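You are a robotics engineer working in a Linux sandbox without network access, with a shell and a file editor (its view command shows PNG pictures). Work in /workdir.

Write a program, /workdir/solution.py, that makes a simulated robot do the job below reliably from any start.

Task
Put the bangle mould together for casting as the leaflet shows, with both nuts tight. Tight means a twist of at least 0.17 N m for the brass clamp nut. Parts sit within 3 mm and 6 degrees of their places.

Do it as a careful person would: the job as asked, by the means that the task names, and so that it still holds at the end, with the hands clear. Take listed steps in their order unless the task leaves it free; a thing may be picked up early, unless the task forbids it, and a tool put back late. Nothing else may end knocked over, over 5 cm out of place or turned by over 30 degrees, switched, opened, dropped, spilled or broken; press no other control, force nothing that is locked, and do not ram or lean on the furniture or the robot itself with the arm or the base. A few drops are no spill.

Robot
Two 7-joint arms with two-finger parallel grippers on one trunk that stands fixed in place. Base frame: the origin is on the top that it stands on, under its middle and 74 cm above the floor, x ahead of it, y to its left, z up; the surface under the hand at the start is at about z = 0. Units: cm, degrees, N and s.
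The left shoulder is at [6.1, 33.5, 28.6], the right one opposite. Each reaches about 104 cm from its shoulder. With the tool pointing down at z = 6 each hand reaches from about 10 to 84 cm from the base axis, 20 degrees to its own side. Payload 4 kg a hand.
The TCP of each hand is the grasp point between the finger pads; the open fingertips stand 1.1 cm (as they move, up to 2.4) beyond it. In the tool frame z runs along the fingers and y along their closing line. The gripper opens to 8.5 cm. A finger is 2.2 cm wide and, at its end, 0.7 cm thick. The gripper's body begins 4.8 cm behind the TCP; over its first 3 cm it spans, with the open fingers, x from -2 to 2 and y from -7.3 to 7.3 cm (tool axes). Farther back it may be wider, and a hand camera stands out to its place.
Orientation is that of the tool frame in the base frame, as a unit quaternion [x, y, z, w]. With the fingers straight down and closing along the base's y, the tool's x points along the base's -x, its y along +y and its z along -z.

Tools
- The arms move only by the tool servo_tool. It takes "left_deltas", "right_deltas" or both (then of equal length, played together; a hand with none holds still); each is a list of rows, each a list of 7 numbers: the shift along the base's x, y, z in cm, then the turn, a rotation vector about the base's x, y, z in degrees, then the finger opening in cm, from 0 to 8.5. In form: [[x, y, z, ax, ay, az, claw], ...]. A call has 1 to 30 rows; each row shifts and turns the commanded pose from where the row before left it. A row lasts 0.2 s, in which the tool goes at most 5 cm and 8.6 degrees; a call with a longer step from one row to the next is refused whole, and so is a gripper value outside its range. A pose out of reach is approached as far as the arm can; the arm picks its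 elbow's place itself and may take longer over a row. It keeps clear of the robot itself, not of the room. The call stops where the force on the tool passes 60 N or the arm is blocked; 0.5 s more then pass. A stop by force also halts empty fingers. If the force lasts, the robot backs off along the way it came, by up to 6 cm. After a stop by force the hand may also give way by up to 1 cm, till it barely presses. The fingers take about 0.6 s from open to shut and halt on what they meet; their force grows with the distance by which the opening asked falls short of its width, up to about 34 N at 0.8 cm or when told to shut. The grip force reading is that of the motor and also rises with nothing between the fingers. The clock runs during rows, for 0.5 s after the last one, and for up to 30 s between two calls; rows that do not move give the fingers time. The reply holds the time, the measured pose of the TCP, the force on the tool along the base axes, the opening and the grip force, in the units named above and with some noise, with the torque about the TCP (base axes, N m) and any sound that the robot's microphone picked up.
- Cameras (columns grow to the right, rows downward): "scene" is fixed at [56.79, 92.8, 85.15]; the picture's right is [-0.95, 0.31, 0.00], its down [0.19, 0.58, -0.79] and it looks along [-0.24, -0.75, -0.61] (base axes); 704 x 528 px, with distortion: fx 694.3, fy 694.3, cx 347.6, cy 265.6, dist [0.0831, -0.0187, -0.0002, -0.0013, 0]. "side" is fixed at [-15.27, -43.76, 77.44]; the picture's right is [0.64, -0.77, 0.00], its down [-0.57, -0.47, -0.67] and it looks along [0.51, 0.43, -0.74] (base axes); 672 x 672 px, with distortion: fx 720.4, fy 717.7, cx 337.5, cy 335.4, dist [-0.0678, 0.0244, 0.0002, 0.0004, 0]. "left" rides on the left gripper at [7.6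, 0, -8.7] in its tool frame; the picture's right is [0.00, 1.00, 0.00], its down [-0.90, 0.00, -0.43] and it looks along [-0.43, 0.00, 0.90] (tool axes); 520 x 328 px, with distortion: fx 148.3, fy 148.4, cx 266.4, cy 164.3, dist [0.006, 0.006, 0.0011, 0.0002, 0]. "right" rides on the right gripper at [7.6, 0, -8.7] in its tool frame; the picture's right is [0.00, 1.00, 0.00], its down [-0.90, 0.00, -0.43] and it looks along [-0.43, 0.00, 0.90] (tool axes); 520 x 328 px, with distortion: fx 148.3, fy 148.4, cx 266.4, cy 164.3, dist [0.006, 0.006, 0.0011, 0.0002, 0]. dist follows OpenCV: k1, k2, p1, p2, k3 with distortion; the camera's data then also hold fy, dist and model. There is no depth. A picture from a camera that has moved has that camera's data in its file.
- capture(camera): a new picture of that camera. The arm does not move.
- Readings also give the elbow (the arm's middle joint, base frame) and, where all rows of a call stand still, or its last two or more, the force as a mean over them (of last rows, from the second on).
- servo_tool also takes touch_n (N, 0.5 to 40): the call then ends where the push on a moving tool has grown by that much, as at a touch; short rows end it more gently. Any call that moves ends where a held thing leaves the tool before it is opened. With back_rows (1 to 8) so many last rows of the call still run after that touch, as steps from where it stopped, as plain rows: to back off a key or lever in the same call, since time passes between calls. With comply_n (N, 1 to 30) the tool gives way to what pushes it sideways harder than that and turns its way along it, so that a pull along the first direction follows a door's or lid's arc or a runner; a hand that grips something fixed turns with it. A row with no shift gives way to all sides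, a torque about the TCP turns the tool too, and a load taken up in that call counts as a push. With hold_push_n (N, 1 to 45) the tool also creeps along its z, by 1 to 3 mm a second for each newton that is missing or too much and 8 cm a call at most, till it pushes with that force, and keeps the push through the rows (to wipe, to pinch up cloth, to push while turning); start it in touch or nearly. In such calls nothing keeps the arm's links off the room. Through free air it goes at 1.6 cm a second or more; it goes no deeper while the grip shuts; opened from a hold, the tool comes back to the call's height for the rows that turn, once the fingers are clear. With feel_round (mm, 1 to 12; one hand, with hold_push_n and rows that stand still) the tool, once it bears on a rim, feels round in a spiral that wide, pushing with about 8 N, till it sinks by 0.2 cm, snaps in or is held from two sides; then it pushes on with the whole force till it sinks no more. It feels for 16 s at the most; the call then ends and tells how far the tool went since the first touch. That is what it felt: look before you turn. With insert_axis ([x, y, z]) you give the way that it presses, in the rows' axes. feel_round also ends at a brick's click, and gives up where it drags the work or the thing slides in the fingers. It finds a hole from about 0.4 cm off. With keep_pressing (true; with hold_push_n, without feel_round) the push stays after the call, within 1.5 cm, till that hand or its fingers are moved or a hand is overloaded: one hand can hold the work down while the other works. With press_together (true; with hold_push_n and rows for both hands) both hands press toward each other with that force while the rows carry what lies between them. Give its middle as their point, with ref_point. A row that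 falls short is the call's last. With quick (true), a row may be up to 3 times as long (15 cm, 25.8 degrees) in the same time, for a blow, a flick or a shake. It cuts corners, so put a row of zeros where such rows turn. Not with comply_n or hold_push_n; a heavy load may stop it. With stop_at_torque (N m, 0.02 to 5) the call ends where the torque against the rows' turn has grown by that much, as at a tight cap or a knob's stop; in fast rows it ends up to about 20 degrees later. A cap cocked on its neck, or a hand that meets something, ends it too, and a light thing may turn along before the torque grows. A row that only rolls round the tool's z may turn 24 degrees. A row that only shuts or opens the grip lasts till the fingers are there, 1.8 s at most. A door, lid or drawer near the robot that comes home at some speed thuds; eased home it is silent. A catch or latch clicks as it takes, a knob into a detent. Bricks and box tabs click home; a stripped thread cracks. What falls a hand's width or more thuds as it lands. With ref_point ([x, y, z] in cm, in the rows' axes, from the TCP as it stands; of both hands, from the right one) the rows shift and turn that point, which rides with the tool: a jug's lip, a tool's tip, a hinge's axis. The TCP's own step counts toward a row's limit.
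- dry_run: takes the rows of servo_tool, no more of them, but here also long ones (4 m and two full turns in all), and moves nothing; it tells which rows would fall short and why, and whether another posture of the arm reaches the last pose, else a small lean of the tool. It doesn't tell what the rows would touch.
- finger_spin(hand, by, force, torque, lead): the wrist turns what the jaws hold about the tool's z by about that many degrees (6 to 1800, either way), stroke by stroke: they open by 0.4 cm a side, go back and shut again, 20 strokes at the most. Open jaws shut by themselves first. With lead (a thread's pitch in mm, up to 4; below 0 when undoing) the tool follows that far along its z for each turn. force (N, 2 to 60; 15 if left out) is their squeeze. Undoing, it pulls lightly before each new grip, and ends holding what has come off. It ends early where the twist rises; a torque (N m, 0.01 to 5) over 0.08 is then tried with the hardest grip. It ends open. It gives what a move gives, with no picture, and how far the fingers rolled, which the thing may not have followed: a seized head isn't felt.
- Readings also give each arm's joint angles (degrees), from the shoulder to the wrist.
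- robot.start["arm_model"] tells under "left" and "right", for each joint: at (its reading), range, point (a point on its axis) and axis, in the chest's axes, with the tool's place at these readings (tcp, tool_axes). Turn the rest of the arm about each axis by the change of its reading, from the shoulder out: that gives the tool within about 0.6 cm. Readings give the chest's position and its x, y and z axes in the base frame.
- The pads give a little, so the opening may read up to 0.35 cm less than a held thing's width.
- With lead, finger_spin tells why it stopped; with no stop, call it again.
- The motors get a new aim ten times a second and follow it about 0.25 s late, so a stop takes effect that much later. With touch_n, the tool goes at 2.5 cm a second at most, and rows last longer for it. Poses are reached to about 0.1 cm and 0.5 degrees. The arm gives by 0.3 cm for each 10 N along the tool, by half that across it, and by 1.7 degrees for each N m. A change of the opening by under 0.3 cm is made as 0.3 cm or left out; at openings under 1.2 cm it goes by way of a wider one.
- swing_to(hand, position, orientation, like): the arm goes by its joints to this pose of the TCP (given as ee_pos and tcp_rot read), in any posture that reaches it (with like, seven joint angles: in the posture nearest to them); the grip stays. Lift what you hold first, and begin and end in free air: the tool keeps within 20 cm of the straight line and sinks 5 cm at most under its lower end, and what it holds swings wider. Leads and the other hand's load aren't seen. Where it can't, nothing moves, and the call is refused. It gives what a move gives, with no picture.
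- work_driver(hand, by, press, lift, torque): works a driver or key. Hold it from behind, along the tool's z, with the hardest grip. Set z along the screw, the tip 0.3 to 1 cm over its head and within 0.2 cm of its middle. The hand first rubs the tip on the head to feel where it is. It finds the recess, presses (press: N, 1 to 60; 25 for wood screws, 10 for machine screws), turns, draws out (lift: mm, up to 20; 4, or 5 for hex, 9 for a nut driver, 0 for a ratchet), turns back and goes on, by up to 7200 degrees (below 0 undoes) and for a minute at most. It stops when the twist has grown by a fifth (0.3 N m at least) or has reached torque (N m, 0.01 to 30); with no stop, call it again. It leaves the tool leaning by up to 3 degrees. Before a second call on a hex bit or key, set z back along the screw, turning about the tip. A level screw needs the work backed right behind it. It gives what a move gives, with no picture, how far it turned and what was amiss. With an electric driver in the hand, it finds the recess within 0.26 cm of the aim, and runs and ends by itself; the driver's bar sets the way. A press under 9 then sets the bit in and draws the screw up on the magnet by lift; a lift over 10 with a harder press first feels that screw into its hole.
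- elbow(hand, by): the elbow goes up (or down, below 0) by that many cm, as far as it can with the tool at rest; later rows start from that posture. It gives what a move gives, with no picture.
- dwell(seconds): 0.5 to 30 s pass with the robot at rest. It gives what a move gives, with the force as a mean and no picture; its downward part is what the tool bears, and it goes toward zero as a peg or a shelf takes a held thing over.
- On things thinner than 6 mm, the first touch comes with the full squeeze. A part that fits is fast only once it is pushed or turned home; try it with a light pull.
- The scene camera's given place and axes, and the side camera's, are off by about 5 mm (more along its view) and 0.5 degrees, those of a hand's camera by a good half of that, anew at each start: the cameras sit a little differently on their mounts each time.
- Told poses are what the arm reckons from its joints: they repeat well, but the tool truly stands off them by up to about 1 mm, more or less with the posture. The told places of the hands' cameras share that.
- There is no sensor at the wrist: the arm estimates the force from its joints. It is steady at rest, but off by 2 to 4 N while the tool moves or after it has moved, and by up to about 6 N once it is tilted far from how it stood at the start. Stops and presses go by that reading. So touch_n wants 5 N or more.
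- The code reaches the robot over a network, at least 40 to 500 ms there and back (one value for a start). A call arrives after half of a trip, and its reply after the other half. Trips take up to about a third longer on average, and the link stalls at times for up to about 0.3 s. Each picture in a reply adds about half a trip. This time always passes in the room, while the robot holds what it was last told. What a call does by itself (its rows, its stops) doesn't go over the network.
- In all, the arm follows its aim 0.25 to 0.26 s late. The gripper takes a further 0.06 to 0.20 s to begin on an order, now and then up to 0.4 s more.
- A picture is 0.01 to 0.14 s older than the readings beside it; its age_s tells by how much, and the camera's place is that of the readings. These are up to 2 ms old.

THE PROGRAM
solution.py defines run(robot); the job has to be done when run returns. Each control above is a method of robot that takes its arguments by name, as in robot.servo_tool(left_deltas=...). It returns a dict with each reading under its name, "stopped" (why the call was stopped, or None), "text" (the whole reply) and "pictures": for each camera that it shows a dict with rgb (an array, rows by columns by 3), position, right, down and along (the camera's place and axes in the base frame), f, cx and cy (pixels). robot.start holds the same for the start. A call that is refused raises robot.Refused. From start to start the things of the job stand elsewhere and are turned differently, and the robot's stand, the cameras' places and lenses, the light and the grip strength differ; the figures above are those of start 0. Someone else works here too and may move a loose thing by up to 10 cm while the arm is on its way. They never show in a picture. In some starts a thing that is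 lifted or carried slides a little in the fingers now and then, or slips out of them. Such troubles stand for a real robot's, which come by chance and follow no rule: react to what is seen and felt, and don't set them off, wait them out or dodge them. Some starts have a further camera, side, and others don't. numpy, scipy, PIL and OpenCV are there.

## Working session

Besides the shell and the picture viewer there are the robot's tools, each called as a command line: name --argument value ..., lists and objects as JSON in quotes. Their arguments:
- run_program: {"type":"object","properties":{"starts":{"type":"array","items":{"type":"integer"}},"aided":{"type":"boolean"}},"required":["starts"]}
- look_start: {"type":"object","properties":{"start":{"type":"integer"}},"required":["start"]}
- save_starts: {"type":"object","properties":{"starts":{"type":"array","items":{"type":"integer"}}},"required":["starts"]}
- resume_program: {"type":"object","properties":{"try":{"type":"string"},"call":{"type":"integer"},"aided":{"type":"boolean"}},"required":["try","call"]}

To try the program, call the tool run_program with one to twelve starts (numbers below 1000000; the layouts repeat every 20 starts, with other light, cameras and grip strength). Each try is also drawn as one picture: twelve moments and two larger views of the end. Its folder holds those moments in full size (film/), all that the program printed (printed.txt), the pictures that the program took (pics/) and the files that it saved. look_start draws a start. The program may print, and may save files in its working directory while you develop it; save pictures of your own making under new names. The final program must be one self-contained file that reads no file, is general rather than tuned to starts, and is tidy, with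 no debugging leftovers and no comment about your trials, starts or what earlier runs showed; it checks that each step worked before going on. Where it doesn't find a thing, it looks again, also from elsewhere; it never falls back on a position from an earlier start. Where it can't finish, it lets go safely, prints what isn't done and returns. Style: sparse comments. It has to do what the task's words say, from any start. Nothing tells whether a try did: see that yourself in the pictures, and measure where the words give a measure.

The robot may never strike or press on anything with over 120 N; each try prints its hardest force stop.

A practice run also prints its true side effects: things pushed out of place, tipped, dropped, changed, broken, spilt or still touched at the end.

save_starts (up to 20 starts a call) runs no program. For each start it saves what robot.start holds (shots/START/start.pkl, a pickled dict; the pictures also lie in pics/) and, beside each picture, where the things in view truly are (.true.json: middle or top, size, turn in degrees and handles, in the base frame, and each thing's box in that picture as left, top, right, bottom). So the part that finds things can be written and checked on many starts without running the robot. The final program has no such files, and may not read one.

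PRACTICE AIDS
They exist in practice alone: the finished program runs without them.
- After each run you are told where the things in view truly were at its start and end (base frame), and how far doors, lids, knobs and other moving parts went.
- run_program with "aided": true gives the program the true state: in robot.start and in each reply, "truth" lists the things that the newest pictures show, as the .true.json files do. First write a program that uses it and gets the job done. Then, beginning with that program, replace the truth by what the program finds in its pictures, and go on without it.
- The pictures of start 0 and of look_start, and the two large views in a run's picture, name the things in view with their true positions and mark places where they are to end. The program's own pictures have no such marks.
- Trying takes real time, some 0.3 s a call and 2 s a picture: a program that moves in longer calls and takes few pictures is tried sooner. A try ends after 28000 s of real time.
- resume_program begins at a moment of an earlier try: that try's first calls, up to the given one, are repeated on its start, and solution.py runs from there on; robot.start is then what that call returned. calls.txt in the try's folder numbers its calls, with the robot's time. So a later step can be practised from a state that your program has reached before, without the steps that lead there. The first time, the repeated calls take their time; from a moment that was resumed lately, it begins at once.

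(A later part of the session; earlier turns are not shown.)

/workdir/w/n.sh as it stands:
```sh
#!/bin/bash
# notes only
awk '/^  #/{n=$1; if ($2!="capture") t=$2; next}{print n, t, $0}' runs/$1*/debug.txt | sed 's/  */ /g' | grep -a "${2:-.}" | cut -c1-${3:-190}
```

run_program --starts '[262,263,264,265,266,267,268,269,270,271,275,291]'

```text
start 262: the program ran to its end; ended at 1407 s after 470 calls; force stops 0; side effects: none; picture: runs/067_start262/film.png
truly, at the start (base frame, cm): mould base plate middle [28.4, 8.7, 2.5], turned 73.0 degrees; mould core middle [18.6, 27.4, 3.2], turned 94.0 degrees; pink half shell middle [30.9, 35.6, 1.5], turned -179.0 degrees; pink half shell middle [29.5, 25.8, 1.5], turned 92.0 degrees; blue mould plate middle [29.8, -15.0, 1.6], turned -90.0 degrees; orange pouring cone middle [27.6, -23.7, 2.6], turned -178.0 degrees; green vent tube middle [23.6, -29.7, 2.0], turned -131.0 degrees; brass clamp nut middle [17.5, -24.1, 1.8], turned 126.0 degrees; brass clamp nut middle [22.4, -16.6, 1.8], turned 93.0 degrees; leaflet middle [52.3, 7.1, 13.3], turned -90.0 degrees; grey felt tray middle [25.3, 30.8, 0.6], turned -88.0 degrees; black felt tray middle [25.8, -15.0, 0.9], turned -90.0 degrees
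truly, at the end (base frame, cm): mould base plate middle [28.4, 8.7, 2.5], turned 73.0 degrees; mould core middle [28.4, 8.7, 3.9], turned 80.0 degrees; pink half shell middle [29.3, 11.5, 2.2], turned 73.0 degrees; pink half shell middle [27.4, 5.9, 2.2], turned -105.0 degrees; blue mould plate middle [28.4, 8.7, 4.3], turned -107.0 degrees; orange pouring cone middle [31.6, 7.7, 5.3], turned 139.0 degrees; green vent tube middle [25.1, 9.8, 5.2], turned -117.0 degrees; brass clamp nut middle [29.8, 13.4, 5.3], turned 90.0 degrees; brass clamp nut middle [26.9, 4.0, 5.3], turned 106.0 degrees; grey felt tray middle [25.3, 30.8, 0.6], turned -88.0 degrees; black felt tray middle [25.8, -15.0, 0.9], turned -90.0 degrees; leaflet middle [52.3, 7.1, 13.3], turned -90.0 degrees
The mould is put together and both nuts are tight.

start 263: the program ran to its end; ended at 1148 s after 387 calls; force stops 0; side effects: none; picture: runs/067_start263/film.png
truly, at the start (base frame, cm): mould base plate middle [36.5, -2.2, 2.5], turned 134.0 degrees; mould core middle [28.2, 19.7, 3.2], turned -85.0 degrees; pink half shell middle [38.6, 25.0, 1.5], turned 101.0 degrees; pink half shell middle [38.8, 15.4, 1.5], turned 95.0 degrees; blue mould plate middle [39.8, -25.0, 1.6], turned -90.0 degrees; orange pouring cone middle [31.7, -17.2, 2.6], turned 81.0 degrees; green vent tube middle [32.4, -22.0, 1.1], turned -89.0 degrees; brass clamp nut middle [32.6, -38.0, 1.3], turned -70.0 degrees; brass clamp nut middle [27.8, -31.1, 1.8], turned -89.0 degrees; black felt tray middle [35.8, -25.0, 0.9], turned -90.0 degrees; grey felt tray middle [34.4, 20.2, 0.6], turned -85.0 degrees; leaflet middle [61.6, -3.9, 13.3], turned -86.0 degrees
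truly, at the end (base frame, cm): mould base plate middle [36.5, -2.2, 2.5], turned 135.0 degrees; mould core middle [36.4, -2.2, 3.9], turned -99.0 degrees; pink half shell middle [34.4, -0.2, 2.2], turned 135.0 degrees; pink half shell middle [38.5, -4.4, 2.2], turned -45.0 degrees; blue mould plate middle [36.4, -2.3, 4.3], turned -45.0 degrees; orange pouring cone middle [38.9, 0.2, 5.3], turned 156.0 degrees; green vent tube middle [34.0, -4.7, 5.2], turned -173.0 degrees; brass clamp nut middle [39.9, -5.7, 5.3], turned -72.0 degrees; brass clamp nut middle [33.0, 1.3, 5.3], turned 25.0 degrees; black felt tray middle [35.8, -25.0, 0.9], turned -90.0 degrees; grey felt tray middle [34.4, 20.2, 0.6], turned -85.0 degrees
The mould is put together and both nuts are tight.

start 264: the program ran to its end; ended at 1153 s after 428 calls; force stops 0; side effects: none; picture: runs/067_start264/film.png
truly, at the start (base frame, cm): mould base plate middle [31.7, 2.5, 2.5], turned -13.0 degrees; mould core middle [24.0, 18.4, 3.2], turned -37.0 degrees; pink half shell middle [34.6, 30.9, 1.5], turned -87.0 degrees; pink half shell middle [35.1, 20.5, 1.5], turned 93.0 degrees; blue mould plate middle [35.6, -17.8, 1.6], turned -85.0 degrees; orange pouring cone middle [24.9, -22.5, 1.6], turned 17.0 degrees; green vent tube middle [21.5, -34.0, 2.0], turned -166.0 degrees; brass clamp nut middle [34.6, -33.2, 1.3], turned -25.0 degrees; brass clamp nut middle [29.6, -32.3, 1.3], turned -16.0 degrees; leaflet middle [56.3, 6.5, 13.3], turned -90.0 degrees; black felt tray middle [31.6, -18.1, 0.9], turned -85.0 degrees; grey felt tray middle [30.8, 25.6, 0.6], turned -87.0 degrees
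truly, at the end (base frame, cm): mould base plate middle [31.7, 2.6, 2.5], turned -13.0 degrees; mould core middle [31.7, 2.6, 3.9], turned -37.0 degrees; pink half shell middle [28.8, 3.2, 2.2], turned 167.0 degrees; pink half shell middle [34.6, 1.8, 2.2], turned -13.0 degrees; blue mould plate middle [31.6, 2.7, 4.3], turned 167.0 degrees; orange pouring cone middle [28.2, -14.1, 1.6], turned 149.0 degrees; green vent tube middle [32.4, 6.1, 5.2], turned -89.0 degrees; brass clamp nut middle [26.9, 3.7, 5.3], turned 83.0 degrees; brass clamp nut middle [36.4, 1.5, 5.3], turned -58.0 degrees; grey felt tray middle [30.8, 25.6, 0.6], turned -87.0 degrees; black felt tray middle [31.6, -18.1, 0.9], turned -85.0 degrees; leaflet middle [56.3, 6.5, 13.3], turned -90.0 degrees
Stopped, as the left arm: fell short. Not done: fit a pouring cone, look the mould over.

start 265: the program ran to its end; ended at 1132 s after 425 calls; force stops 0; side effects: none; picture: runs/067_start265/film.png
truly, at the start (base frame, cm): mould base plate middle [24.9, 7.3, 2.5], turned -123.0 degrees; mould core middle [18.5, 28.3, 3.2], turned 2.0 degrees; pink half shell middle [28.9, 35.6, 1.5], turned -84.0 degrees; pink half shell middle [30.0, 25.3, 1.5], turned 96.0 degrees; blue mould plate middle [29.8, -15.0, 1.6], turned -90.0 degrees; orange pouring cone middle [25.3, -29.7, 2.1], turned 40.0 degrees; green vent tube middle [28.5, -6.6, 2.5], turned 84.0 degrees; brass clamp nut middle [16.3, -5.8, 1.8], turned 48.0 degrees; brass clamp nut middle [30.9, -28.5, 1.3], turned 40.0 degrees; leaflet middle [51.6, 15.0, 13.3], turned -90.0 degrees; black felt tray middle [25.8, -15.0, 0.9], turned -90.0 degrees; grey felt tray middle [25.4, 30.0, 0.6], turned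 -84.0 degrees
truly, at the end (base frame, cm): mould base plate middle [24.9, 7.3, 2.5], turned -123.0 degrees; mould core middle [24.9, 7.3, 3.9], turned -43.0 degrees; pink half shell middle [23.4, 4.8, 2.2], turned -122.0 degrees; pink half shell middle [26.5, 9.8, 2.2], turned 60.0 degrees; blue mould plate middle [24.9, 7.3, 4.3], turned 57.0 degrees; orange pouring cone middle [22.0, 9.1, 5.3], turned 26.0 degrees; green vent tube middle [27.8, 5.4, 5.2], turned 68.0 degrees; brass clamp nut middle [27.5, 11.4, 5.3], turned 108.0 degrees; brass clamp nut middle [22.3, 3.2, 5.3], turned 109.0 degrees; grey felt tray middle [25.4, 30.0, 0.6], turned -84.0 degrees; black felt tray middle [25.8, -15.0, 0.9], turned -90.0 degrees; leaflet middle [51.6, 15.0, 13.3], turned -90.0 degrees
The mould is put together and both nuts are tight.

start 266: the program ran to its end; ended at 1164 s after 386 calls; force stops 0; side effects: none; picture: runs/067_start266/film.png
truly, at the start (base frame, cm): mould base plate middle [32.6, 5.4, 2.5], turned 5.0 degrees; mould core middle [28.0, 28.5, 3.2], turned -89.0 degrees; pink half shell middle [38.1, 33.8, 1.5], turned -89.0 degrees; pink half shell middle [38.3, 23.4, 1.5], turned 91.0 degrees; blue mould plate middle [38.3, -12.6, 1.6], turned -107.0 degrees; orange pouring cone middle [29.0, -8.8, 3.1], turned -88.0 degrees; green vent tube middle [29.6, -29.5, 2.0], turned -103.0 degrees; brass clamp nut middle [41.4, -24.4, 1.8], turned 24.0 degrees; brass clamp nut middle [34.0, -23.2, 1.8], turned 148.0 degrees; leaflet middle [61.8, 10.3, 13.3], turned -88.0 degrees; black felt tray middle [36.7, -15.0, 0.9], turned -88.0 degrees; grey felt tray middle [34.2, 28.6, 0.6], turned -89.0 degrees
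truly, at the end (base frame, cm): mould base plate middle [32.6, 5.4, 2.5], turned 5.0 degrees; mould core middle [32.7, 5.4, 3.9], turned -119.0 degrees; pink half shell middle [29.8, 5.2, 2.2], turned -176.0 degrees; pink half shell middle [35.6, 5.6, 2.2], turned 4.0 degrees; blue mould plate middle [32.6, 5.4, 4.3], turned 5.0 degrees; orange pouring cone middle [32.3, 8.9, 5.3], turned -114.0 degrees; green vent tube middle [32.9, 2.0, 5.2], turned -56.0 degrees; brass clamp nut middle [37.5, 5.8, 5.3], turned -42.0 degrees; brass clamp nut middle [27.8, 5.0, 5.3], turned -111.0 degrees; grey felt tray middle [34.2, 28.6, 0.6], turned -89.0 degrees; black felt tray middle [36.7, -15.0, 0.9], turned -88.0 degrees; leaflet middle [61.8, 10.3, 13.3], turned -88.0 degrees
The mould is put together and both nuts are tight.

start 267: the program ran to its end; ended at 1089 s after 414 calls; force stops 0; side effects: none; picture: runs/067_start267/film.png
truly, at the start (base frame, cm): mould base plate middle [37.2, -1.5, 2.5], turned 103.0 degrees; mould core middle [29.6, 21.0, 3.2], turned -90.0 degrees; pink half shell middle [39.8, 26.2, 1.5], turned -90.0 degrees; pink half shell middle [39.8, 15.8, 1.5], turned 90.0 degrees; blue mould plate middle [39.8, -25.0, 1.6], turned -90.0 degrees; orange pouring cone middle [28.3, -18.5, 3.1], turned -90.0 degrees; green vent tube middle [31.3, -22.4, 2.5], turned -78.0 degrees; brass clamp nut middle [31.9, -27.0, 1.8], turned 155.0 degrees; brass clamp nut middle [38.4, -34.0, 1.8], turned 63.0 degrees; leaflet middle [61.9, -4.8, 13.3], turned -88.0 degrees; black felt tray middle [35.8, -25.0, 0.9], turned -90.0 degrees; grey felt tray middle [35.8, 21.0, 0.6], turned -90.0 degrees
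truly, at the end (base frame, cm): mould base plate middle [37.2, -1.5, 2.5], turned 102.0 degrees; mould core middle [37.2, -1.5, 3.9], turned -150.0 degrees; pink half shell middle [37.7, -4.4, 2.2], turned -77.0 degrees; pink half shell middle [36.5, 1.4, 2.2], turned 103.0 degrees; blue mould plate middle [37.2, -1.5, 4.3], turned -78.0 degrees; orange pouring cone middle [40.6, -0.8, 5.3], turned -78.0 degrees; green vent tube middle [33.8, -2.2, 5.2], turned -3.0 degrees; brass clamp nut middle [38.2, -6.3, 5.3], turned -76.0 degrees; brass clamp nut middle [36.1, 3.2, 5.3], turned 180.0 degrees; black felt tray middle [35.8, -25.0, 0.9], turned -90.0 degrees; grey felt tray middle [35.8, 21.0, 0.6], turned -90.0 degrees
The mould is put together and both nuts are tight.

start 268: the program ran to its end; ended at 1062 s after 383 calls; force stops 0; side effects: none; picture: runs/067_start268/film.png
truly, at the start (base frame, cm): mould base plate middle [33.9, -6.6, 2.5], turned 154.0 degrees; mould core middle [29.6, 16.0, 3.2], turned -90.0 degrees; pink half shell middle [39.8, 21.2, 1.5], turned -90.0 degrees; pink half shell middle [39.8, 10.8, 1.5], turned 90.0 degrees; blue mould plate middle [40.9, -29.2, 1.6], turned -93.0 degrees; orange pouring cone middle [32.8, -22.9, 2.6], turned -66.0 degrees; green vent tube middle [36.9, -38.4, 2.5], turned 65.0 degrees; brass clamp nut middle [27.4, -32.2, 1.8], turned 163.0 degrees; brass clamp nut middle [32.4, -42.8, 1.3], turned -123.0 degrees; leaflet middle [61.6, -7.9, 13.3], turned -87.0 degrees; black felt tray middle [36.9, -29.0, 0.9], turned -93.0 degrees; grey felt tray middle [35.8, 16.0, 0.6], turned -90.0 degrees
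truly, at the end (base frame, cm): mould base plate middle [33.8, -6.6, 2.5], turned 154.0 degrees; mould core middle [33.8, -6.7, 3.9], turned -120.0 degrees; pink half shell middle [31.3, -5.4, 2.2], turned 154.0 degrees; pink half shell middle [36.6, -7.9, 2.2], turned -26.0 degrees; blue mould plate middle [33.8, -6.7, 4.3], turned -26.0 degrees; orange pouring cone middle [35.3, -3.6, 5.3], turned 9.0 degrees; green vent tube middle [32.4, -9.8, 5.2], turned 145.0 degrees; brass clamp nut middle [38.2, -8.8, 5.3], turned 124.0 degrees; brass clamp nut middle [29.4, -4.5, 5.3], turned 66.0 degrees; black felt tray middle [36.9, -29.0, 0.9], turned -93.0 degrees; grey felt tray middle [35.8, 16.0, 0.6], turned -90.0 degrees
The mould is put together and both nuts are tight.

start 269: the program ran to its end; ended at 1090 s after 396 calls; force stops 0; side effects: none; picture: runs/067_start269/film.png
truly, at the start (base frame, cm): mould base plate middle [27.0, 14.7, 2.5], turned 172.0 degrees; mould core middle [18.6, 34.9, 3.2], turned -94.0 degrees; pink half shell middle [29.1, 39.4, 1.5], turned -94.0 degrees; pink half shell middle [28.4, 29.0, 1.5], turned 86.0 degrees; blue mould plate middle [29.0, -7.8, 1.6], turned -88.0 degrees; orange pouring cone middle [19.7, -4.1, 2.6], turned 79.0 degrees; green vent tube middle [28.5, -23.1, 2.0], turned 49.0 degrees; brass clamp nut middle [18.6, -24.1, 1.3], turned 34.0 degrees; brass clamp nut middle [18.9, -17.0, 1.8], turned -121.0 degrees; leaflet middle [49.6, 16.8, 13.3], turned -93.0 degrees; grey felt tray middle [24.8, 34.5, 0.6], turned -94.0 degrees; black felt tray middle [25.0, -7.9, 0.9], turned -88.0 degrees
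truly, at the end (base frame, cm): mould base plate middle [27.0, 14.7, 2.5], turned 173.0 degrees; mould core middle [27.1, 14.6, 3.9], turned -154.0 degrees; pink half shell middle [24.2, 15.0, 2.2], turned 172.0 degrees; pink half shell middle [30.0, 14.3, 2.2], turned -7.0 degrees; blue mould plate middle [27.1, 14.6, 4.3], turned -7.0 degrees; orange pouring cone middle [27.5, 18.0, 5.3], turned -116.0 degrees; green vent tube middle [26.7, 11.2, 5.2], turned 65.0 degrees; brass clamp nut middle [22.2, 15.3, 5.3], turned -14.0 degrees; brass clamp nut middle [31.9, 14.0, 5.3], turned -12.0 degrees; grey felt tray middle [24.8, 34.5, 0.6], turned -94.0 degrees; leaflet middle [49.6, 16.8, 13.3], turned -93.0 degrees; black felt tray middle [25.0, -7.9, 0.9], turned -88.0 degrees
The mould is put together and both nuts are tight.

start 270: the program ran to its end; ended at 1132 s after 399 calls; force stops 0; side effects: none; picture: runs/067_start270/film.png
truly, at the start (base frame, cm): mould base plate middle [19.9, 4.7, 2.5], turned 104.0 degrees; mould core middle [18.8, 24.2, 3.2], turned 38.0 degrees; pink half shell middle [29.8, 31.2, 1.5], turned -90.0 degrees; pink half shell middle [30.0, 18.5, 1.5], turned 90.0 degrees; blue mould plate middle [29.3, -14.5, 1.6], turned -11.0 degrees; orange pouring cone middle [18.1, -11.8, 3.1], turned -88.0 degrees; green vent tube middle [18.7, -34.3, 2.0], turned 132.0 degrees; brass clamp nut middle [27.8, -32.2, 1.3], turned -95.0 degrees; brass clamp nut middle [20.7, -26.2, 1.8], turned -88.0 degrees; leaflet middle [50.5, 11.5, 13.3], turned -87.0 degrees; black felt tray middle [25.7, -18.1, 0.9], turned -88.0 degrees; grey felt tray middle [25.8, 26.0, 0.6], turned -90.0 degrees
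truly, at the end (base frame, cm): mould base plate middle [19.9, 4.7, 2.5], turned 104.0 degrees; mould core middle [19.9, 4.7, 3.9], turned 10.0 degrees; pink half shell middle [20.6, 1.9, 2.2], turned -74.0 degrees; pink half shell middle [19.3, 7.6, 2.2], turned 105.0 degrees; blue mould plate middle [19.9, 4.8, 4.3], turned -76.0 degrees; orange pouring cone middle [23.3, 5.6, 5.3], turned 176.0 degrees; green vent tube middle [16.6, 4.0, 5.2], turned -168.0 degrees; brass clamp nut middle [18.7, 9.5, 5.3], turned 163.0 degrees; brass clamp nut middle [21.1, 0.0, 5.3], turned -41.0 degrees; grey felt tray middle [25.8, 25.9, 0.6], turned -90.0 degrees; black felt tray middle [25.7, -18.1, 0.9], turned -88.0 degrees; leaflet middle [50.5, 11.5, 13.3], turned -87.0 degrees
The mould is put together and both nuts are tight.

start 271: the program ran to its end; ended at 1272 s after 431 calls; force stops 0; side effects: none; picture: runs/067_start271/film.png
truly, at the start (base frame, cm): mould base plate middle [18.9, 6.7, 2.5], turned -54.0 degrees; mould core middle [18.6, 31.7, 3.2], turned -97.0 degrees; pink half shell middle [29.4, 35.6, 1.5], turned -97.0 degrees; pink half shell middle [28.1, 25.3, 1.5], turned 83.0 degrees; blue mould plate middle [29.8, -15.0, 1.6], turned -90.0 degrees; orange pouring cone middle [17.3, -29.6, 2.1], turned -31.0 degrees; green vent tube middle [20.3, -28.0, 0.6], turned -6.0 degrees; brass clamp nut middle [21.2, -22.3, 1.8], turned 27.0 degrees; brass clamp nut middle [22.1, -13.2, 1.8], turned -130.0 degrees; leaflet middle [52.8, 6.8, 13.3], turned -91.0 degrees; black felt tray middle [25.8, -15.0, 0.9], turned -90.0 degrees; grey felt tray middle [24.8, 30.9, 0.6], turned -97.0 degrees
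truly, at the end (base frame, cm): mould base plate middle [18.9, 6.7, 2.5], turned -55.0 degrees; mould core middle [18.9, 6.8, 3.9], turned -157.0 degrees; pink half shell middle [17.3, 9.1, 2.2], turned 127.0 degrees; pink half shell middle [20.7, 4.3, 2.2], turned -54.0 degrees; blue mould plate middle [19.0, 6.8, 4.3], turned 126.0 degrees; orange pouring cone middle [16.2, 4.8, 5.3], turned -77.0 degrees; green vent tube middle [21.8, 8.8, 5.2], turned -82.0 degrees; brass clamp nut middle [16.1, 10.7, 5.3], turned -68.0 degrees; brass clamp nut middle [21.8, 2.7, 5.3], turned -119.0 degrees; grey felt tray middle [24.9, 30.9, 0.6], turned -97.0 degrees; black felt tray middle [25.8, -15.0, 0.9], turned -90.0 degrees; leaflet middle [52.8, 6.8, 13.3], turned -91.0 degrees
The mould is put together and both nuts are tight.

start 275: the program ran to its end; ended at 1194 s after 443 calls; force stops 0; side effects: none; picture: runs/067_start275/film.png
truly, at the start (base frame, cm): mould base plate middle [22.8, -2.7, 2.5], turned -169.0 degrees; mould core middle [18.3, 21.4, 3.2], turned -98.0 degrees; pink half shell middle [28.5, 23.6, 1.5], turned -94.0 degrees; pink half shell middle [27.7, 13.2, 1.5], turned 86.0 degrees; blue mould plate middle [29.3, -24.3, 1.6], turned -91.0 degrees; orange pouring cone middle [21.6, -20.5, 2.6], turned 87.0 degrees; green vent tube middle [30.7, -32.5, 2.5], turned -112.0 degrees; brass clamp nut middle [21.0, -25.4, 1.8], turned 4.0 degrees; brass clamp nut middle [23.2, -39.5, 1.3], turned -9.0 degrees; leaflet middle [50.0, -4.8, 13.3], turned -93.0 degrees; black felt tray middle [25.3, -24.2, 0.9], turned -91.0 degrees
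truly, at the end (base frame, cm): mould base plate middle [22.7, -2.7, 2.5], turned -169.0 degrees; mould core middle [22.7, -2.7, 3.9], turned -113.0 degrees; pink half shell middle [19.9, -3.3, 2.2], turned -167.0 degrees; pink half shell middle [25.7, -2.1, 2.2], turned 13.0 degrees; blue mould plate middle [22.8, -2.7, 4.3], turned 11.0 degrees; orange pouring cone middle [22.1, 0.7, 5.3], turned 146.0 degrees; green vent tube middle [23.4, -6.1, 5.2], turned -67.0 degrees; brass clamp nut middle [27.5, -1.8, 5.3], turned -50.0 degrees; brass clamp nut middle [17.9, -3.7, 5.3], turned -152.0 degrees; black felt tray middle [25.3, -24.2, 0.9], turned -91.0 degrees; grey felt tray middle [24.1, 18.7, 0.6], turned -94.0 degrees; leaflet middle [50.0, -4.8, 13.3], turned -93.0 degrees
The mould is put together and both nuts are tight.

start 291: the program ran to its end; ended at 1342 s after 439 calls; force stops 0; side effects: none; picture: runs/067_start291/film.png
truly, at the start (base frame, cm): mould base plate middle [18.9, 6.7, 2.5], turned -54.0 degrees; mould core middle [18.6, 31.7, 3.2], turned -97.0 degrees; pink half shell middle [29.4, 35.6, 1.5], turned -97.0 degrees; pink half shell middle [28.1, 25.3, 1.5], turned 83.0 degrees; blue mould plate middle [29.8, -15.0, 1.6], turned -90.0 degrees; orange pouring cone middle [17.3, -29.6, 2.1], turned -31.0 degrees; green vent tube middle [20.3, -28.0, 0.6], turned -6.0 degrees; brass clamp nut middle [21.2, -22.3, 1.8], turned 27.0 degrees; brass clamp nut middle [22.1, -13.2, 1.8], turned -130.0 degrees; leaflet middle [52.8, 6.8, 13.3], turned -91.0 degrees; grey felt tray middle [24.8, 30.9, 0.6], turned -97.0 degrees; black felt tray middle [25.8, -15.0, 0.9], turned -90.0 degrees
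truly, at the end (base frame, cm): mould base plate middle [18.9, 6.7, 2.5], turned -54.0 degrees; mould core middle [18.9, 6.8, 3.9], turned -157.0 degrees; pink half shell middle [17.2, 9.2, 2.2], turned 127.0 degrees; pink half shell middle [20.7, 4.3, 2.2], turned -53.0 degrees; blue mould plate middle [18.9, 6.8, 4.3], turned 126.0 degrees; orange pouring cone middle [16.1, 4.8, 5.3], turned -76.0 degrees; green vent tube middle [21.7, 8.8, 5.2], turned -83.0 degrees; brass clamp nut middle [16.0, 10.7, 5.3], turned -67.0 degrees; brass clamp nut middle [21.8, 2.8, 5.3], turned -119.0 degrees; grey felt tray middle [24.8, 30.9, 0.6], turned -97.0 degrees; black felt tray middle [25.8, -15.0, 0.9], turned -90.0 degrees; leaflet middle [52.8, 6.8, 13.3], turned -91.0 degrees
The mould is put together and both nuts are tight.
```

```bash
cd /workdir; for s in 262 264 265 267 275; do echo "== $s"; w/s.sh 067_start$s | cut -c1-400; done; awk '/^  #370 /,0' runs/067_start264/debug.txt | cut -c1-250 | head -190
```

```text
== 262
cal l 0.95 cal r 0.96 
#33 116.3 core l 19,27 y150 l25 L:0.0 
#68 230.7 half shell l 29,36 y-90 l15 L:0.0 P:0.37 
#107 310.9 half shell l 30,28 y182 l5 L:0.0 P:0.40 #151 SQ[-2.7 -7.72] #169 !the shells stand askew #169 SQ[-2.7 0.39] 
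#186 476.4 plate r 30,-15 y180 l0 L:0.4 0.4 0.3 0.4 0.3 0.3 0.4 0.3 0.3 0.3 0.3 0.3 0.3 0.3 0.3 0.3 0.3 -0.1 
#275 624.3 nut r 22,-17 y225 l5 G:-0.01 L:-0.0 
#310 697.8 nut r 18,-24 y225 l25 G:0.01 L:-0.1 
#345 766.9 SPIN right N4.50/0.68 N3.85/0.66 
#369 1013.4 SPIN right N4.46/0.68 N3.88/0.64 
#393 1248.7 vent tube r 24,-30 y195 l15 G:-0.0 L:-0.0 
#428 1317.1 pouring cone r 28,-24 y210 l5 G:0.0 L:-0.0 
#463 1385.6 REVIEW
== 264
cal l 0.98 cal r 0.96 
#33 102.0 core l 24,18 y135 l5 L:0.0 
#68 176.1 half shell l 35,22 y183 l0 L:0.3 0.3 0.0 P:0.50 
#112 239.8 half shell l 35,29 y183 l0 L:0.0 P:0.44 
#157 302.2 plate r 36,-18 y185 l0 L:0.4 -0.0 
#195 359.2 nut r 35,-33 y210 l0 G:0.0 L:-0.0 
#230 418.6 nut r 30,-32 y180 l5 G:-0.03 L:-0.0 
#265 471.3 SPIN right N4.52/0.58 N3.90/0.58 
#289 708.4 SPIN right N4.57/0.66 N3.98/0.63 
#313 934.0 vent tube r 22,-34 y180 l20 G:0.01 L:-0.0 
#348 984.2 pouring cone r 25,-25 y-84 l-50 #365 !the right arm: stopped (right hand): the held thing left the t 
#382 1060.7 pouring cone l 27,-16 y-131 l-45 #386 !the left arm: fell short 
#386 1084.8 pouring cone l 27,-16 y-131 l-45 #389 !the left arm: fell short 
#389 1089.2 pouring cone l 27,-16 y-131 l-45 #392 !the left arm: fell short 
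#392 1093.6 pouring cone l 27,-16 y-131 l-45 #395 !the left arm: fell short 
#395 1098.1 pouring cone l 27,-16 y-131 l-45 #398 !the left arm: fell short 
#398 1102.5 pouring cone l 27,-16 y-131 l-45 #401 !the left arm: fell short 
#401 1107.1 pouring cone l 27,-16 y-131 l-45 #404 !the left arm: fell short 
#404 1111.7 pouring cone l 27,-16 y-131 l-45 #407 !the left arm: fell short 
#407 1115.9 pouring cone l 27,-16 y-131 l-45 #410 !the left arm: fell short 
#410 1120.2 pouring cone l 27,-16 y-131 l-45 #413 !the left arm: fell short 
#413 1124.6 pouring cone l 27,-16 y-131 l-45 #416 !the left arm: fell short 
#416 1129.2 pouring cone l 27,-16 y-131 l-45 #419 !the left arm: fell short 
#419 1133.8 pouring cone l 27,-16 y-131 l-45 #422 !the left arm: fell short 
#422 1138.2 pouring cone l 27,-16 y-131 l-45 #425 !the left arm: fell short
== 265
cal l 0.97 cal r 0.97 
#33 101.4 core l 19,28 y165 l25 L:-0.0 
#68 193.5 half shell l 29,34 y186 l5 #81 !the fingers missed the half shell 
#81 219.5 half shell l 29,34 y186 l5 #89 !the half shell keeps moving 
#89 234.8 half shell l 30,27 y186 l5 #108 CH [-0. 0. 0.18] -0.9 0.80  L:0.4 0.4 0.0 P:0.25 
#135 301.2 half shell l 21,32 y182 l20 L:0.0 P:0.47 #179 SQ[4.11 2.02] 
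#196 389.9 plate r 30,-15 y180 l0 #214 CH [0.05 0. 0.44] -0.0 0.63  L:-0.1 
#230 444.6 nut r 16,-6 y165 l0 G:0.03 L:-0.1 
#265 504.2 nut r 31,-29 y150 l0 G:0.14 L:-0.0 
#300 553.1 SPIN right N4.53/0.72 N3.93/0.68 
#324 783.7 SPIN right N4.50/0.70 N3.94/0.70 
#348 1008.5 vent tube r 28,-7 y195 l0 G:0.0 L:-0.0 
#383 1059.2 pouring cone r 25,-30 y195 l10 G:-0.0 L:-0.0 
#418 1114.3 REVIEW
== 267
cal l 0.98 cal r 0.97 
#33 100.3 core l 30,21 y195 l0 L:-0.0 
#67 172.0 half shell l 40,24 y180 l0 #81 !the left arm: stopped in row 4 (left hand): the held thing lef 
#96 218.8 half shell l 40,18 y180 l0 L:0.0 P:0.46 
#135 289.5 half shell l 39,24 y177 l0 #153 CH [-0.01 -0. 0.64] 0.0 0.88  L:0.0 P:-0.02 
#180 347.0 plate r 40,-25 y180 l0 L:0.0 
#214 394.7 nut r 38,-34 y150 l0 G:0.0 L:-0.0 
#249 444.2 nut r 32,-27 y135 l0 G:0.0 L:-0.0 
#284 500.0 SPIN left N4.62/0.65 N4.03/0.65 
#311 743.1 SPIN right N4.52/0.66 N4.00/0.62 
#336 976.0 vent tube r 31,-22 y150 l0 G:-0.01 L:-0.0 
#371 1028.3 pouring cone r 28,-19 y195 l0 G:0.05 L:-0.0 
#406 1073.2 REVIEW
== 275
cal l 0.97 cal r 0.96 
#33 102.2 core l 19,21 y135 l15 L:-0.0 
#67 178.0 half shell l 28,15 y175 l0 L:0.0 P:0.47 
#104 237.0 half shell l 28,22 y176 l5 L:0.3 0.3 0.0 P:0.44 
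#156 305.8 plate r 29,-24 y179 l5 L:0.0 
#190 360.4 nut r 23,-40 y165 l15 #203 !the fingers missed the nut 
#203 387.8 nut r 23,-40 y165 l15 #211 !the nut keeps moving 
#211 401.6 nut r 21,-25 y255 l20 G:0.01 L:-0.0 
#246 458.8 nut r 16,-40 y295 l-30 RELAY #251 !the nut keeps moving 
#251 477.2 nut r 17,-40 y19 l-40 RELAY #275 !the nut lies awkwardly 
#275 528.9 nut r 29,-24 y195 l5 G:-0.01 L:-0.1 
#311 580.2 SPIN left N4.52/0.76 N3.96/0.79 
#339 841.1 SPIN left N4.57/0.65 N3.94/0.63 
#363 1064.3 vent tube r 31,-33 y270 l0 G:-0.01 L:-0.0 
#399 1122.4 pouring cone r 22,-20 y225 l10 G:0.01 L:-0.0 
#434 1173.4 REVIEW
  #370 1043.0 swing_to l {'position': [26.0, 4.0, 22.0]} [25.97, 3.93, 22.01] F [0.4, -1.3, 1.2] T [0.1, 0.11, 0.17] w 8.47 0.0 J [52, 12, -4, 110, 1, 58, -87]
  #371 capture {'camera': 'left'}
   route 1.3 z22
  #372 1045.0 swing_to l {'position': [26.0, 19.0, 22.0]} [26.01, 19.06, 22.03] F [1.0, -1.1, 1.5] T [0.14, 0.19, 0.02] w 8.47 0.1 J [38, -2, 4, 127, 0, 56, -65]
  #373 capture {'camera': 'left'}
   route 1.3 z25
  #374 1047.9 swing_to l {'position': [28.0, 34.0, 25.0]} [28.02, 34.05, 24.97] F [0.5, -1.3, 1.2] T [0.18, 0.07, 0.17] w 8.47 0.1 J [-2, -8, 1, 125, 0, 63, -27]
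  #375 capture {'camera': 'left'}
   route 1.3 z25
  #376 1050.4 swing_to l {'position': [28.0, 34.0, 25.0]} [28.03, 34.02, 25.01] F [-0.1, -1.4, 0.2] T [0.22, -0.01, 0.12] w 8.47 0.0 J [-2, -8, 1, 125, 0, 63, 3]
   route 1.3 z22
  #377 1055.7 swing_to r {'position': [26.0, -4.0, 22.0]} [26.03, -3.93, 22.01] F [0.6, -3.7, 0.8] T [0.67, 0.07, -0.04] w 5.27 0.1 J [54, 12, -1, 110, 0, 58, -86]
  #378 capture {'camera': 'right'}
   route 1.3 z22
  #379 1057.8 swing_to r {'position': [26.0, -19.0, 22.0]} [26.01, -19.03, 22.07] F [1.1, -0.8, -0.6] T [0.2, 0.24, -0.04] w 5.27 0.1 J [41, -3, 6, 127, 0, 56, -65]
  #380 capture {'camera': 'right'}
   route 1.3 z25
  #381 1060.7 swing_to r {'position': [28.0, -34.0, 25.0]} [28.01, -34.05, 25.0] F [1.1, -0.9, -0.5] T [0.19, 0.18, 0.0] w 5.27 0.0 J [-2, -8, 1, 125, 0, 63, -27]
  #382 capture {'camera': 'right'}
   track plate [-0.04 -0.05  0.  ] 0.11 m0.79 s0.59
   locate pouring cone [ 28.04 -14.19   1.63] t76 y-131.0 r0.67 m0.72 c0.70; [ 27.55 -14.48   2.83] t164 y-132.7 r0.20 m0.39 c0.54;
PICK pouring cone left [  26.65  -15.78    3.28 -131.02  -45.      0.  ] [  75.14   72.88  -25.     53.28   50.78   98.24 -152.31]  
   route 1.3 z25
  #383 1074.9 swing_to r {'position': [28.0, -34.0, 25.0]} [28.01, -34.02, 24.95] F [1.4, -0.4, -1.6] T [0.09, 0.25, -0.01] w 5.27 0.0 J [-2, -8, 1, 125, 0, 63, 3]
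   route 1.3 z11
  #384 1083.8 swing_to l {'position': [26.023672918478212, -6.802872328639582, 11.315584412392713]} [25.99, -6.8, 11.27] F [2.4, 2.6, -2.2] T [-0.28, 0.13, 0.13] w 8.47 0.0 J [71, 56, -25, 79, 46, 93, -158]
  #385 capture {'camera': 'left'}
  #386 1084.8 servo_tool l  [26.11, -8.31, 11.27] F [1.4, 2.8, -3.8] T [-0.03, -0.05, -0.05] w 8.47 0.0 J [72, 57, -24, 75, 46, 94, -157] left hand out of reach, approached as far as the arm can: row 1 (row 1: the arm would meet the other arm; short 
TROUBLE the left arm: fell short
PICK pouring cone left [  26.65  -15.78    3.28 -131.02  -45.      0.  ] [  75.14   72.88  -25.     53.28   50.78   98.24 -152.31]  
   route 1.3 z11
  #387 1088.2 swing_to l {'position': [26.023672918478212, -6.802872328639582, 11.315584412392713]} [26.0, -6.78, 11.28] F [2.7, -0.1, -2.3] T [0.22, 0.16, 0.31] w 8.47 0.1 J [71, 55, -24, 79, 45, 92, -158]
  #388 capture {'camera': 'left'}
  #389 1089.2 servo_tool l  [26.16, -8.4, 11.3] F [0.9, 2.7, -2.8] T [-0.12, -0.13, 0.06] w 8.47 0.1 J [72, 57, -25, 75, 46, 95, -157] left hand out of reach, approached as far as the arm can: row 1 (row 1: the arm would meet the other arm; short by 
TROUBLE the left arm: fell short
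PICK pouring cone left [  26.65  -15.78    3.28 -131.02  -45.      0.  ] [  75.14   72.88  -25.     53.28   50.78   98.24 -152.31]  
   route 1.3 z11
  #390 1092.6 swing_to l {'position': [26.023672918478212, -6.802872328639582, 11.315584412392713]} [26.0, -6.77, 11.33] F [1.3, 1.5, -2.0] T [-0.06, -0.08, 0.09] w 8.47 0.1 J [71, 56, -25, 79, 46, 93, -158]
  #391 capture {'camera': 'left'}
  #392 1093.6 servo_tool l  [26.12, -8.31, 11.31] F [1.7, 2.0, -2.0] T [-0.07, 0.08, 0.21] w 8.47 0.1 J [72, 57, -24, 75, 46, 94, -157] left hand out of reach, approached as far as the arm can: row 1 (row 1: the arm would meet the other arm; short by
TROUBLE the left arm: fell short
PICK pouring cone left [  26.65  -15.78    3.28 -131.02  -45.      0.  ] [  75.14   72.88  -25.     53.28   50.78   98.24 -152.31]  
   route 1.3 z11
  #393 1097.1 swing_to l {'position': [26.023672918478212, -6.802872328639582, 11.315584412392713]} [26.07, -6.84, 11.3] F [1.9, 0.7, -1.7] T [0.01, 0.0, 0.26] w 8.47 0.2 J [71, 55, -24, 79, 46, 92, -158]
  #394 capture {'camera': 'left'}
  #395 1098.1 servo_tool l  [26.15, -8.33, 11.25] F [2.0, 2.1, -2.8] T [-0.09, 0.06, 0.12] w 8.47 0.1 J [72, 57, -24, 75, 46, 94, -156] left hand out of reach, approached as far as the arm can: row 1 (row 1: the arm would meet the other arm; short by
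TROUBLE the left arm: fell short
PICK pouring cone left [  26.65  -15.78    3.28 -131.02  -45.      0.  ] [  75.14   72.88  -25.     53.28   50.78   98.24 -152.31]  
   route 1.3 z11
  #396 1101.5 swing_to l {'position': [26.023672918478212, -6.802872328639582, 11.315584412392713]} [26.04, -6.79, 11.35] F [1.6, 0.0, -2.6] T [0.01, -0.06, 0.28] w 8.47 0.1 J [71, 56, -25, 79, 46, 93, -158]
  #397 capture {'camera': 'left'}
  #398 1102.5 servo_tool l  [26.18, -8.33, 11.33] F [1.3, 2.3, -3.5] T [-0.05, -0.05, 0.04] w 8.47 0.1 J [72, 57, -25, 75, 46, 94, -157] left hand out of reach, approached as far as the arm can: row 1 (row 1: the arm would meet the other arm; short b
TROUBLE the left arm: fell short
PICK pouring cone left [  26.65  -15.78    3.28 -131.02  -45.      0.  ] [  75.14   72.88  -25.     53.28   50.78   98.24 -152.31]  
   route 1.3 z11
  #399 1106.2 swing_to l {'position': [26.023672918478212, -6.802872328639582, 11.315584412392713]} [26.01, -6.81, 11.37] F [1.8, 0.6, -1.4] T [0.06, 0.19, 0.08] w 8.47 0.1 J [71, 55, -25, 79, 46, 93, -158]
  #400 capture {'camera': 'left'}
  #401 1107.1 servo_tool l  [26.09, -8.33, 11.34] F [1.1, 2.5, -1.9] T [-0.12, 0.05, -0.04] w 8.47 0.0 J [72, 57, -24, 75, 46, 94, -157] left hand out of reach, approached as far as the arm can: row 1 (row 1: the arm would meet the other arm; short b
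TROUBLE the left arm: fell short
PICK pouring cone left [  26.65  -15.78    3.28 -131.02  -45.      0.  ] [  75.14   72.88  -25.     53.28   50.78   98.24 -152.31]  
   route 1.3 z11
  #402 1110.7 swing_to l {'position': [26.023672918478212, -6.802872328639582, 11.315584412392713]} [26.06, -6.79, 11.34] F [1.4, 0.5, -1.4] T [0.09, 0.06, 0.14] w 8.47 0.1 J [71, 55, -24, 79, 45, 92, -158]
  #403 capture {'camera': 'left'}
  #404 1111.7 servo_tool l  [26.17, -8.34, 11.25] F [0.4, 1.5, -2.6] T [-0.01, -0.02, 0.05] w 8.47 0.0 J [72, 57, -25, 75, 46, 95, -157] left hand out of reach, approached as far as the arm can: row 1 (row 1: the arm would meet the other arm; short b
TROUBLE the left arm: fell short
PICK pouring cone left [  26.65  -15.78    3.28 -131.02  -45.      0.  ] [  75.14   72.88  -25.     53.28   50.78   98.24 -152.31]  
   route 1.3 z11
  #405 1114.9 swing_to l {'position': [26.023672918478212, -6.802872328639582, 11.315584412392713]} [26.03, -6.81, 11.34] F [1.3, 1.5, -3.5] T [0.05, -0.15, 0.08] w 8.47 0.0 J [71, 56, -25, 79, 46, 93, -158]
  #406 capture {'camera': 'left'}
  #407 1115.9 servo_tool l  [26.12, -8.32, 11.31] F [2.2, 1.8, -2.7] T [-0.09, 0.02, 0.21] w 8.47 0.0 J [72, 57, -24, 75, 46, 94, -157] left hand out of reach, approached as far as the arm can: row 1 (row 1: the arm would meet the other arm; short by
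TROUBLE the left arm: fell short
PICK pouring cone left [  26.65  -15.78    3.28 -131.02  -45.      0.  ] [  75.14   72.88  -25.     53.28   50.78   98.24 -152.31]  
   route 1.3 z11
  #408 1119.2 swing_to l {'position': [26.023672918478212, -6.802872328639582, 11.315584412392713]} [26.01, -6.83, 11.31] F [2.2, 2.1, -1.7] T [-0.07, 0.07, 0.23] w 8.47 0.1 J [71, 55, -24, 79, 46, 92, -158]
  #409 capture {'camera': 'left'}
  #410 1120.2 servo_tool l  [26.1, -8.33, 11.31] F [1.3, 1.6, -1.7] T [-0.13, 0.02, 0.12] w 8.47 0.0 J [72, 57, -24, 75, 46, 94, -156] left hand out of reach, approached as far as the arm can: row 1 (row 1: the arm would meet the other arm; short by 
TROUBLE the left arm: fell short
PICK pouring cone left [  26.65  -15.78    3.28 -131.02  -45.      0.  ] [  75.14   72.88  -25.     53.28   50.78   98.24 -152.31]  
   route 1.3 z11
  #411 1123.6 swing_to l {'position': [26.023672918478212, -6.802872328639582, 11.315584412392713]} [26.04, -6.8, 11.34] F [1.8, 0.3, -2.3] T [0.03, -0.03, 0.27] w 8.47 0.0 J [71, 56, -25, 79, 46, 93, -158]
  #412 capture {'camera': 'left'}
  #413 1124.6 servo_tool l  [26.13, -8.36, 11.34] F [2.2, 2.2, -0.4] T [-0.17, 0.2, 0.08] w 8.47 0.1 J [72, 57, -25, 75, 46, 94, -157] left hand out of reach, approached as far as the arm can: row 1 (row 1: the arm would meet the other arm; short by 
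TROUBLE the left arm: fell short
PICK pouring cone left [  26.65  -15.78    3.28 -131.02  -45.      0.  ] [  75.14   72.88  -25.     53.28   50.78   98.24 -152.31]  
   route 1.3 z11
  #414 1128.1 swing_to l {'position': [26.023672918478212, -6.802872328639582, 11.315584412392713]} [26.07, -6.84, 11.3] F [1.9, 1.1, -1.7] T [0.01, 0.05, 0.22] w 8.47 0.1 J [71, 56, -25, 79, 46, 92, -158]
  #415 capture {'camera': 'left'}
  #416 1129.2 servo_tool l  [26.12, -8.35, 11.26] F [1.6, 1.8, -2.1] T [-0.03, 0.09, 0.14] w 8.47 0.1 J [72, 57, -24, 75, 46, 94, -156] left hand out of reach, approached as far as the arm can: row 1 (row 1: the arm would meet the other arm; short by
TROUBLE the left arm: fell short
PICK pouring cone left [  26.65  -15.78    3.28 -131.02  -45.      0.  ] [  75.14   72.88  -25.     53.28   50.78   98.24 -152.31]  
   route 1.3 z11
  #417 1132.8 swing_to l {'position': [26.023672918478212, -6.802872328639582, 11.315584412392713]} [26.03, -6.8, 11.37] F [1.8, 1.6, -3.0] T [0.06, -0.1, -0.01] w 8.47 0.1 J [71, 55, -24, 79, 45, 92, -158]
  #418 capture {'camera': 'left'}
  #419 1133.8 servo_tool l  [26.19, -8.34, 11.31] F [3.0, 2.2, -2.4] T [-0.18, 0.16, 0.14] w 8.47 0.1 J [72, 57, -25, 75, 46, 95, -157] left hand out of reach, approached as far as the arm can: row 1 (row 1: the arm would meet the other arm; short by
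TROUBLE the left arm: fell short
PICK pouring cone left [  26.65  -15.78    3.28 -131.02  -45.      0.  ] [  75.14   72.88  -25.     53.28   50.78   98.24 -152.31]  
   route 1.3 z11
  #420 1137.2 swing_to l {'position': [26.023672918478212, -6.802872328639582, 11.315584412392713]} [26.03, -6.82, 11.35] F [2.7, 0.8, -1.4] T [-0.01, 0.18, 0.18] w 8.47 0.1 J [71, 56, -25, 79, 46, 93, -158]
  #421 capture {'camera': 'left'}
  #422 1138.2 servo_tool l  [26.13, -8.33, 11.32] F [1.4, 3.0, -2.0] T [-0.17, 0.07, 0.0] w 8.47 0.1 J [72, 57, -25, 75, 46, 94, -157] left hand out of reach, approached as far as the arm can: row 1 (row 1: the arm would meet the other arm; short by 
TROUBLE the left arm: fell short
PICK pouring cone left [  26.65  -15.78    3.28 -131.02  -45.      0.  ] [  75.14   72.88  -25.     53.28   50.78   98.24 -152.31]  
   route 1.3 z11
  #423 1141.6 swing_to l {'position': [26.023672918478212, -6.802872328639582, 11.315584412392713]} [25.99, -6.81, 11.34] F [1.4, 0.2, -2.8] T [0.29, -0.05, 0.27] w 8.47 0.1 J [71, 55, -25, 79, 46, 92, -158]
  #424 capture {'camera': 'left'}
  #425 1142.6 servo_tool l  [26.09, -8.33, 11.3] F [1.6, 2.2, -1.0] T [-0.09, 0.05, 0.01] w 8.47 0.1 J [72, 57, -24, 75, 46, 94, -157] left hand out of reach, approached as far as the arm can: row 1 (row 1: the arm would meet the other arm; short by 
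TROUBLE the left arm: fell short
GAVE UP Traceback (most recent call last):
  File "solution.py", line 1818, in run
    job.assemble()
    ~~~~~~~~~~~~^^
  File "solution.py", line 1793, in assemble
    self.to_do()[0][1]()
    ~~~~~~~~~~~~~~~~~~^^
  File "solution.py", line 1659, in attempt
    part = self.spot(expected, self.inspect(arm, grip, joints))
                               ~~~~~~~~~~~~^^^^^^^^^^^^^^^^^^^
  File "solution.py", line 1263, in inspect
    arm.go(stop, 2.5)
    ~~~~~~^^^^^^^^^^^
  File "solution.py", line 197, in go
    self.halt('fell short')
    ~~~~~~~~~^^^^^^^^^^^^^^
  File "solution.py", line 157, in halt
    raise Trouble(f'the {self.side} arm: {why}')
<run_path>.Trouble: the left arm: fell short

  #426 1144.0 servo_tool l  [26.09, -8.33, 15.06] F [2.4, 2.0, -2.6] T [-0.08, 0.13, 0.17] w 8.47 0.1 J [71, 54, -26, 74, 45, 98, -154]
   route 0.9 z25
  #427 1153.0 swing_to l {'position': [28.0, 34.0, 25.0]} [27.98, 33.98, 25.04] F [-0.4, -1.0, 0.7] T [0.11, -0.05, 0.07] w 8.47 0.0 J [-2, -8, 0, 125, 0, 63, 3]
```

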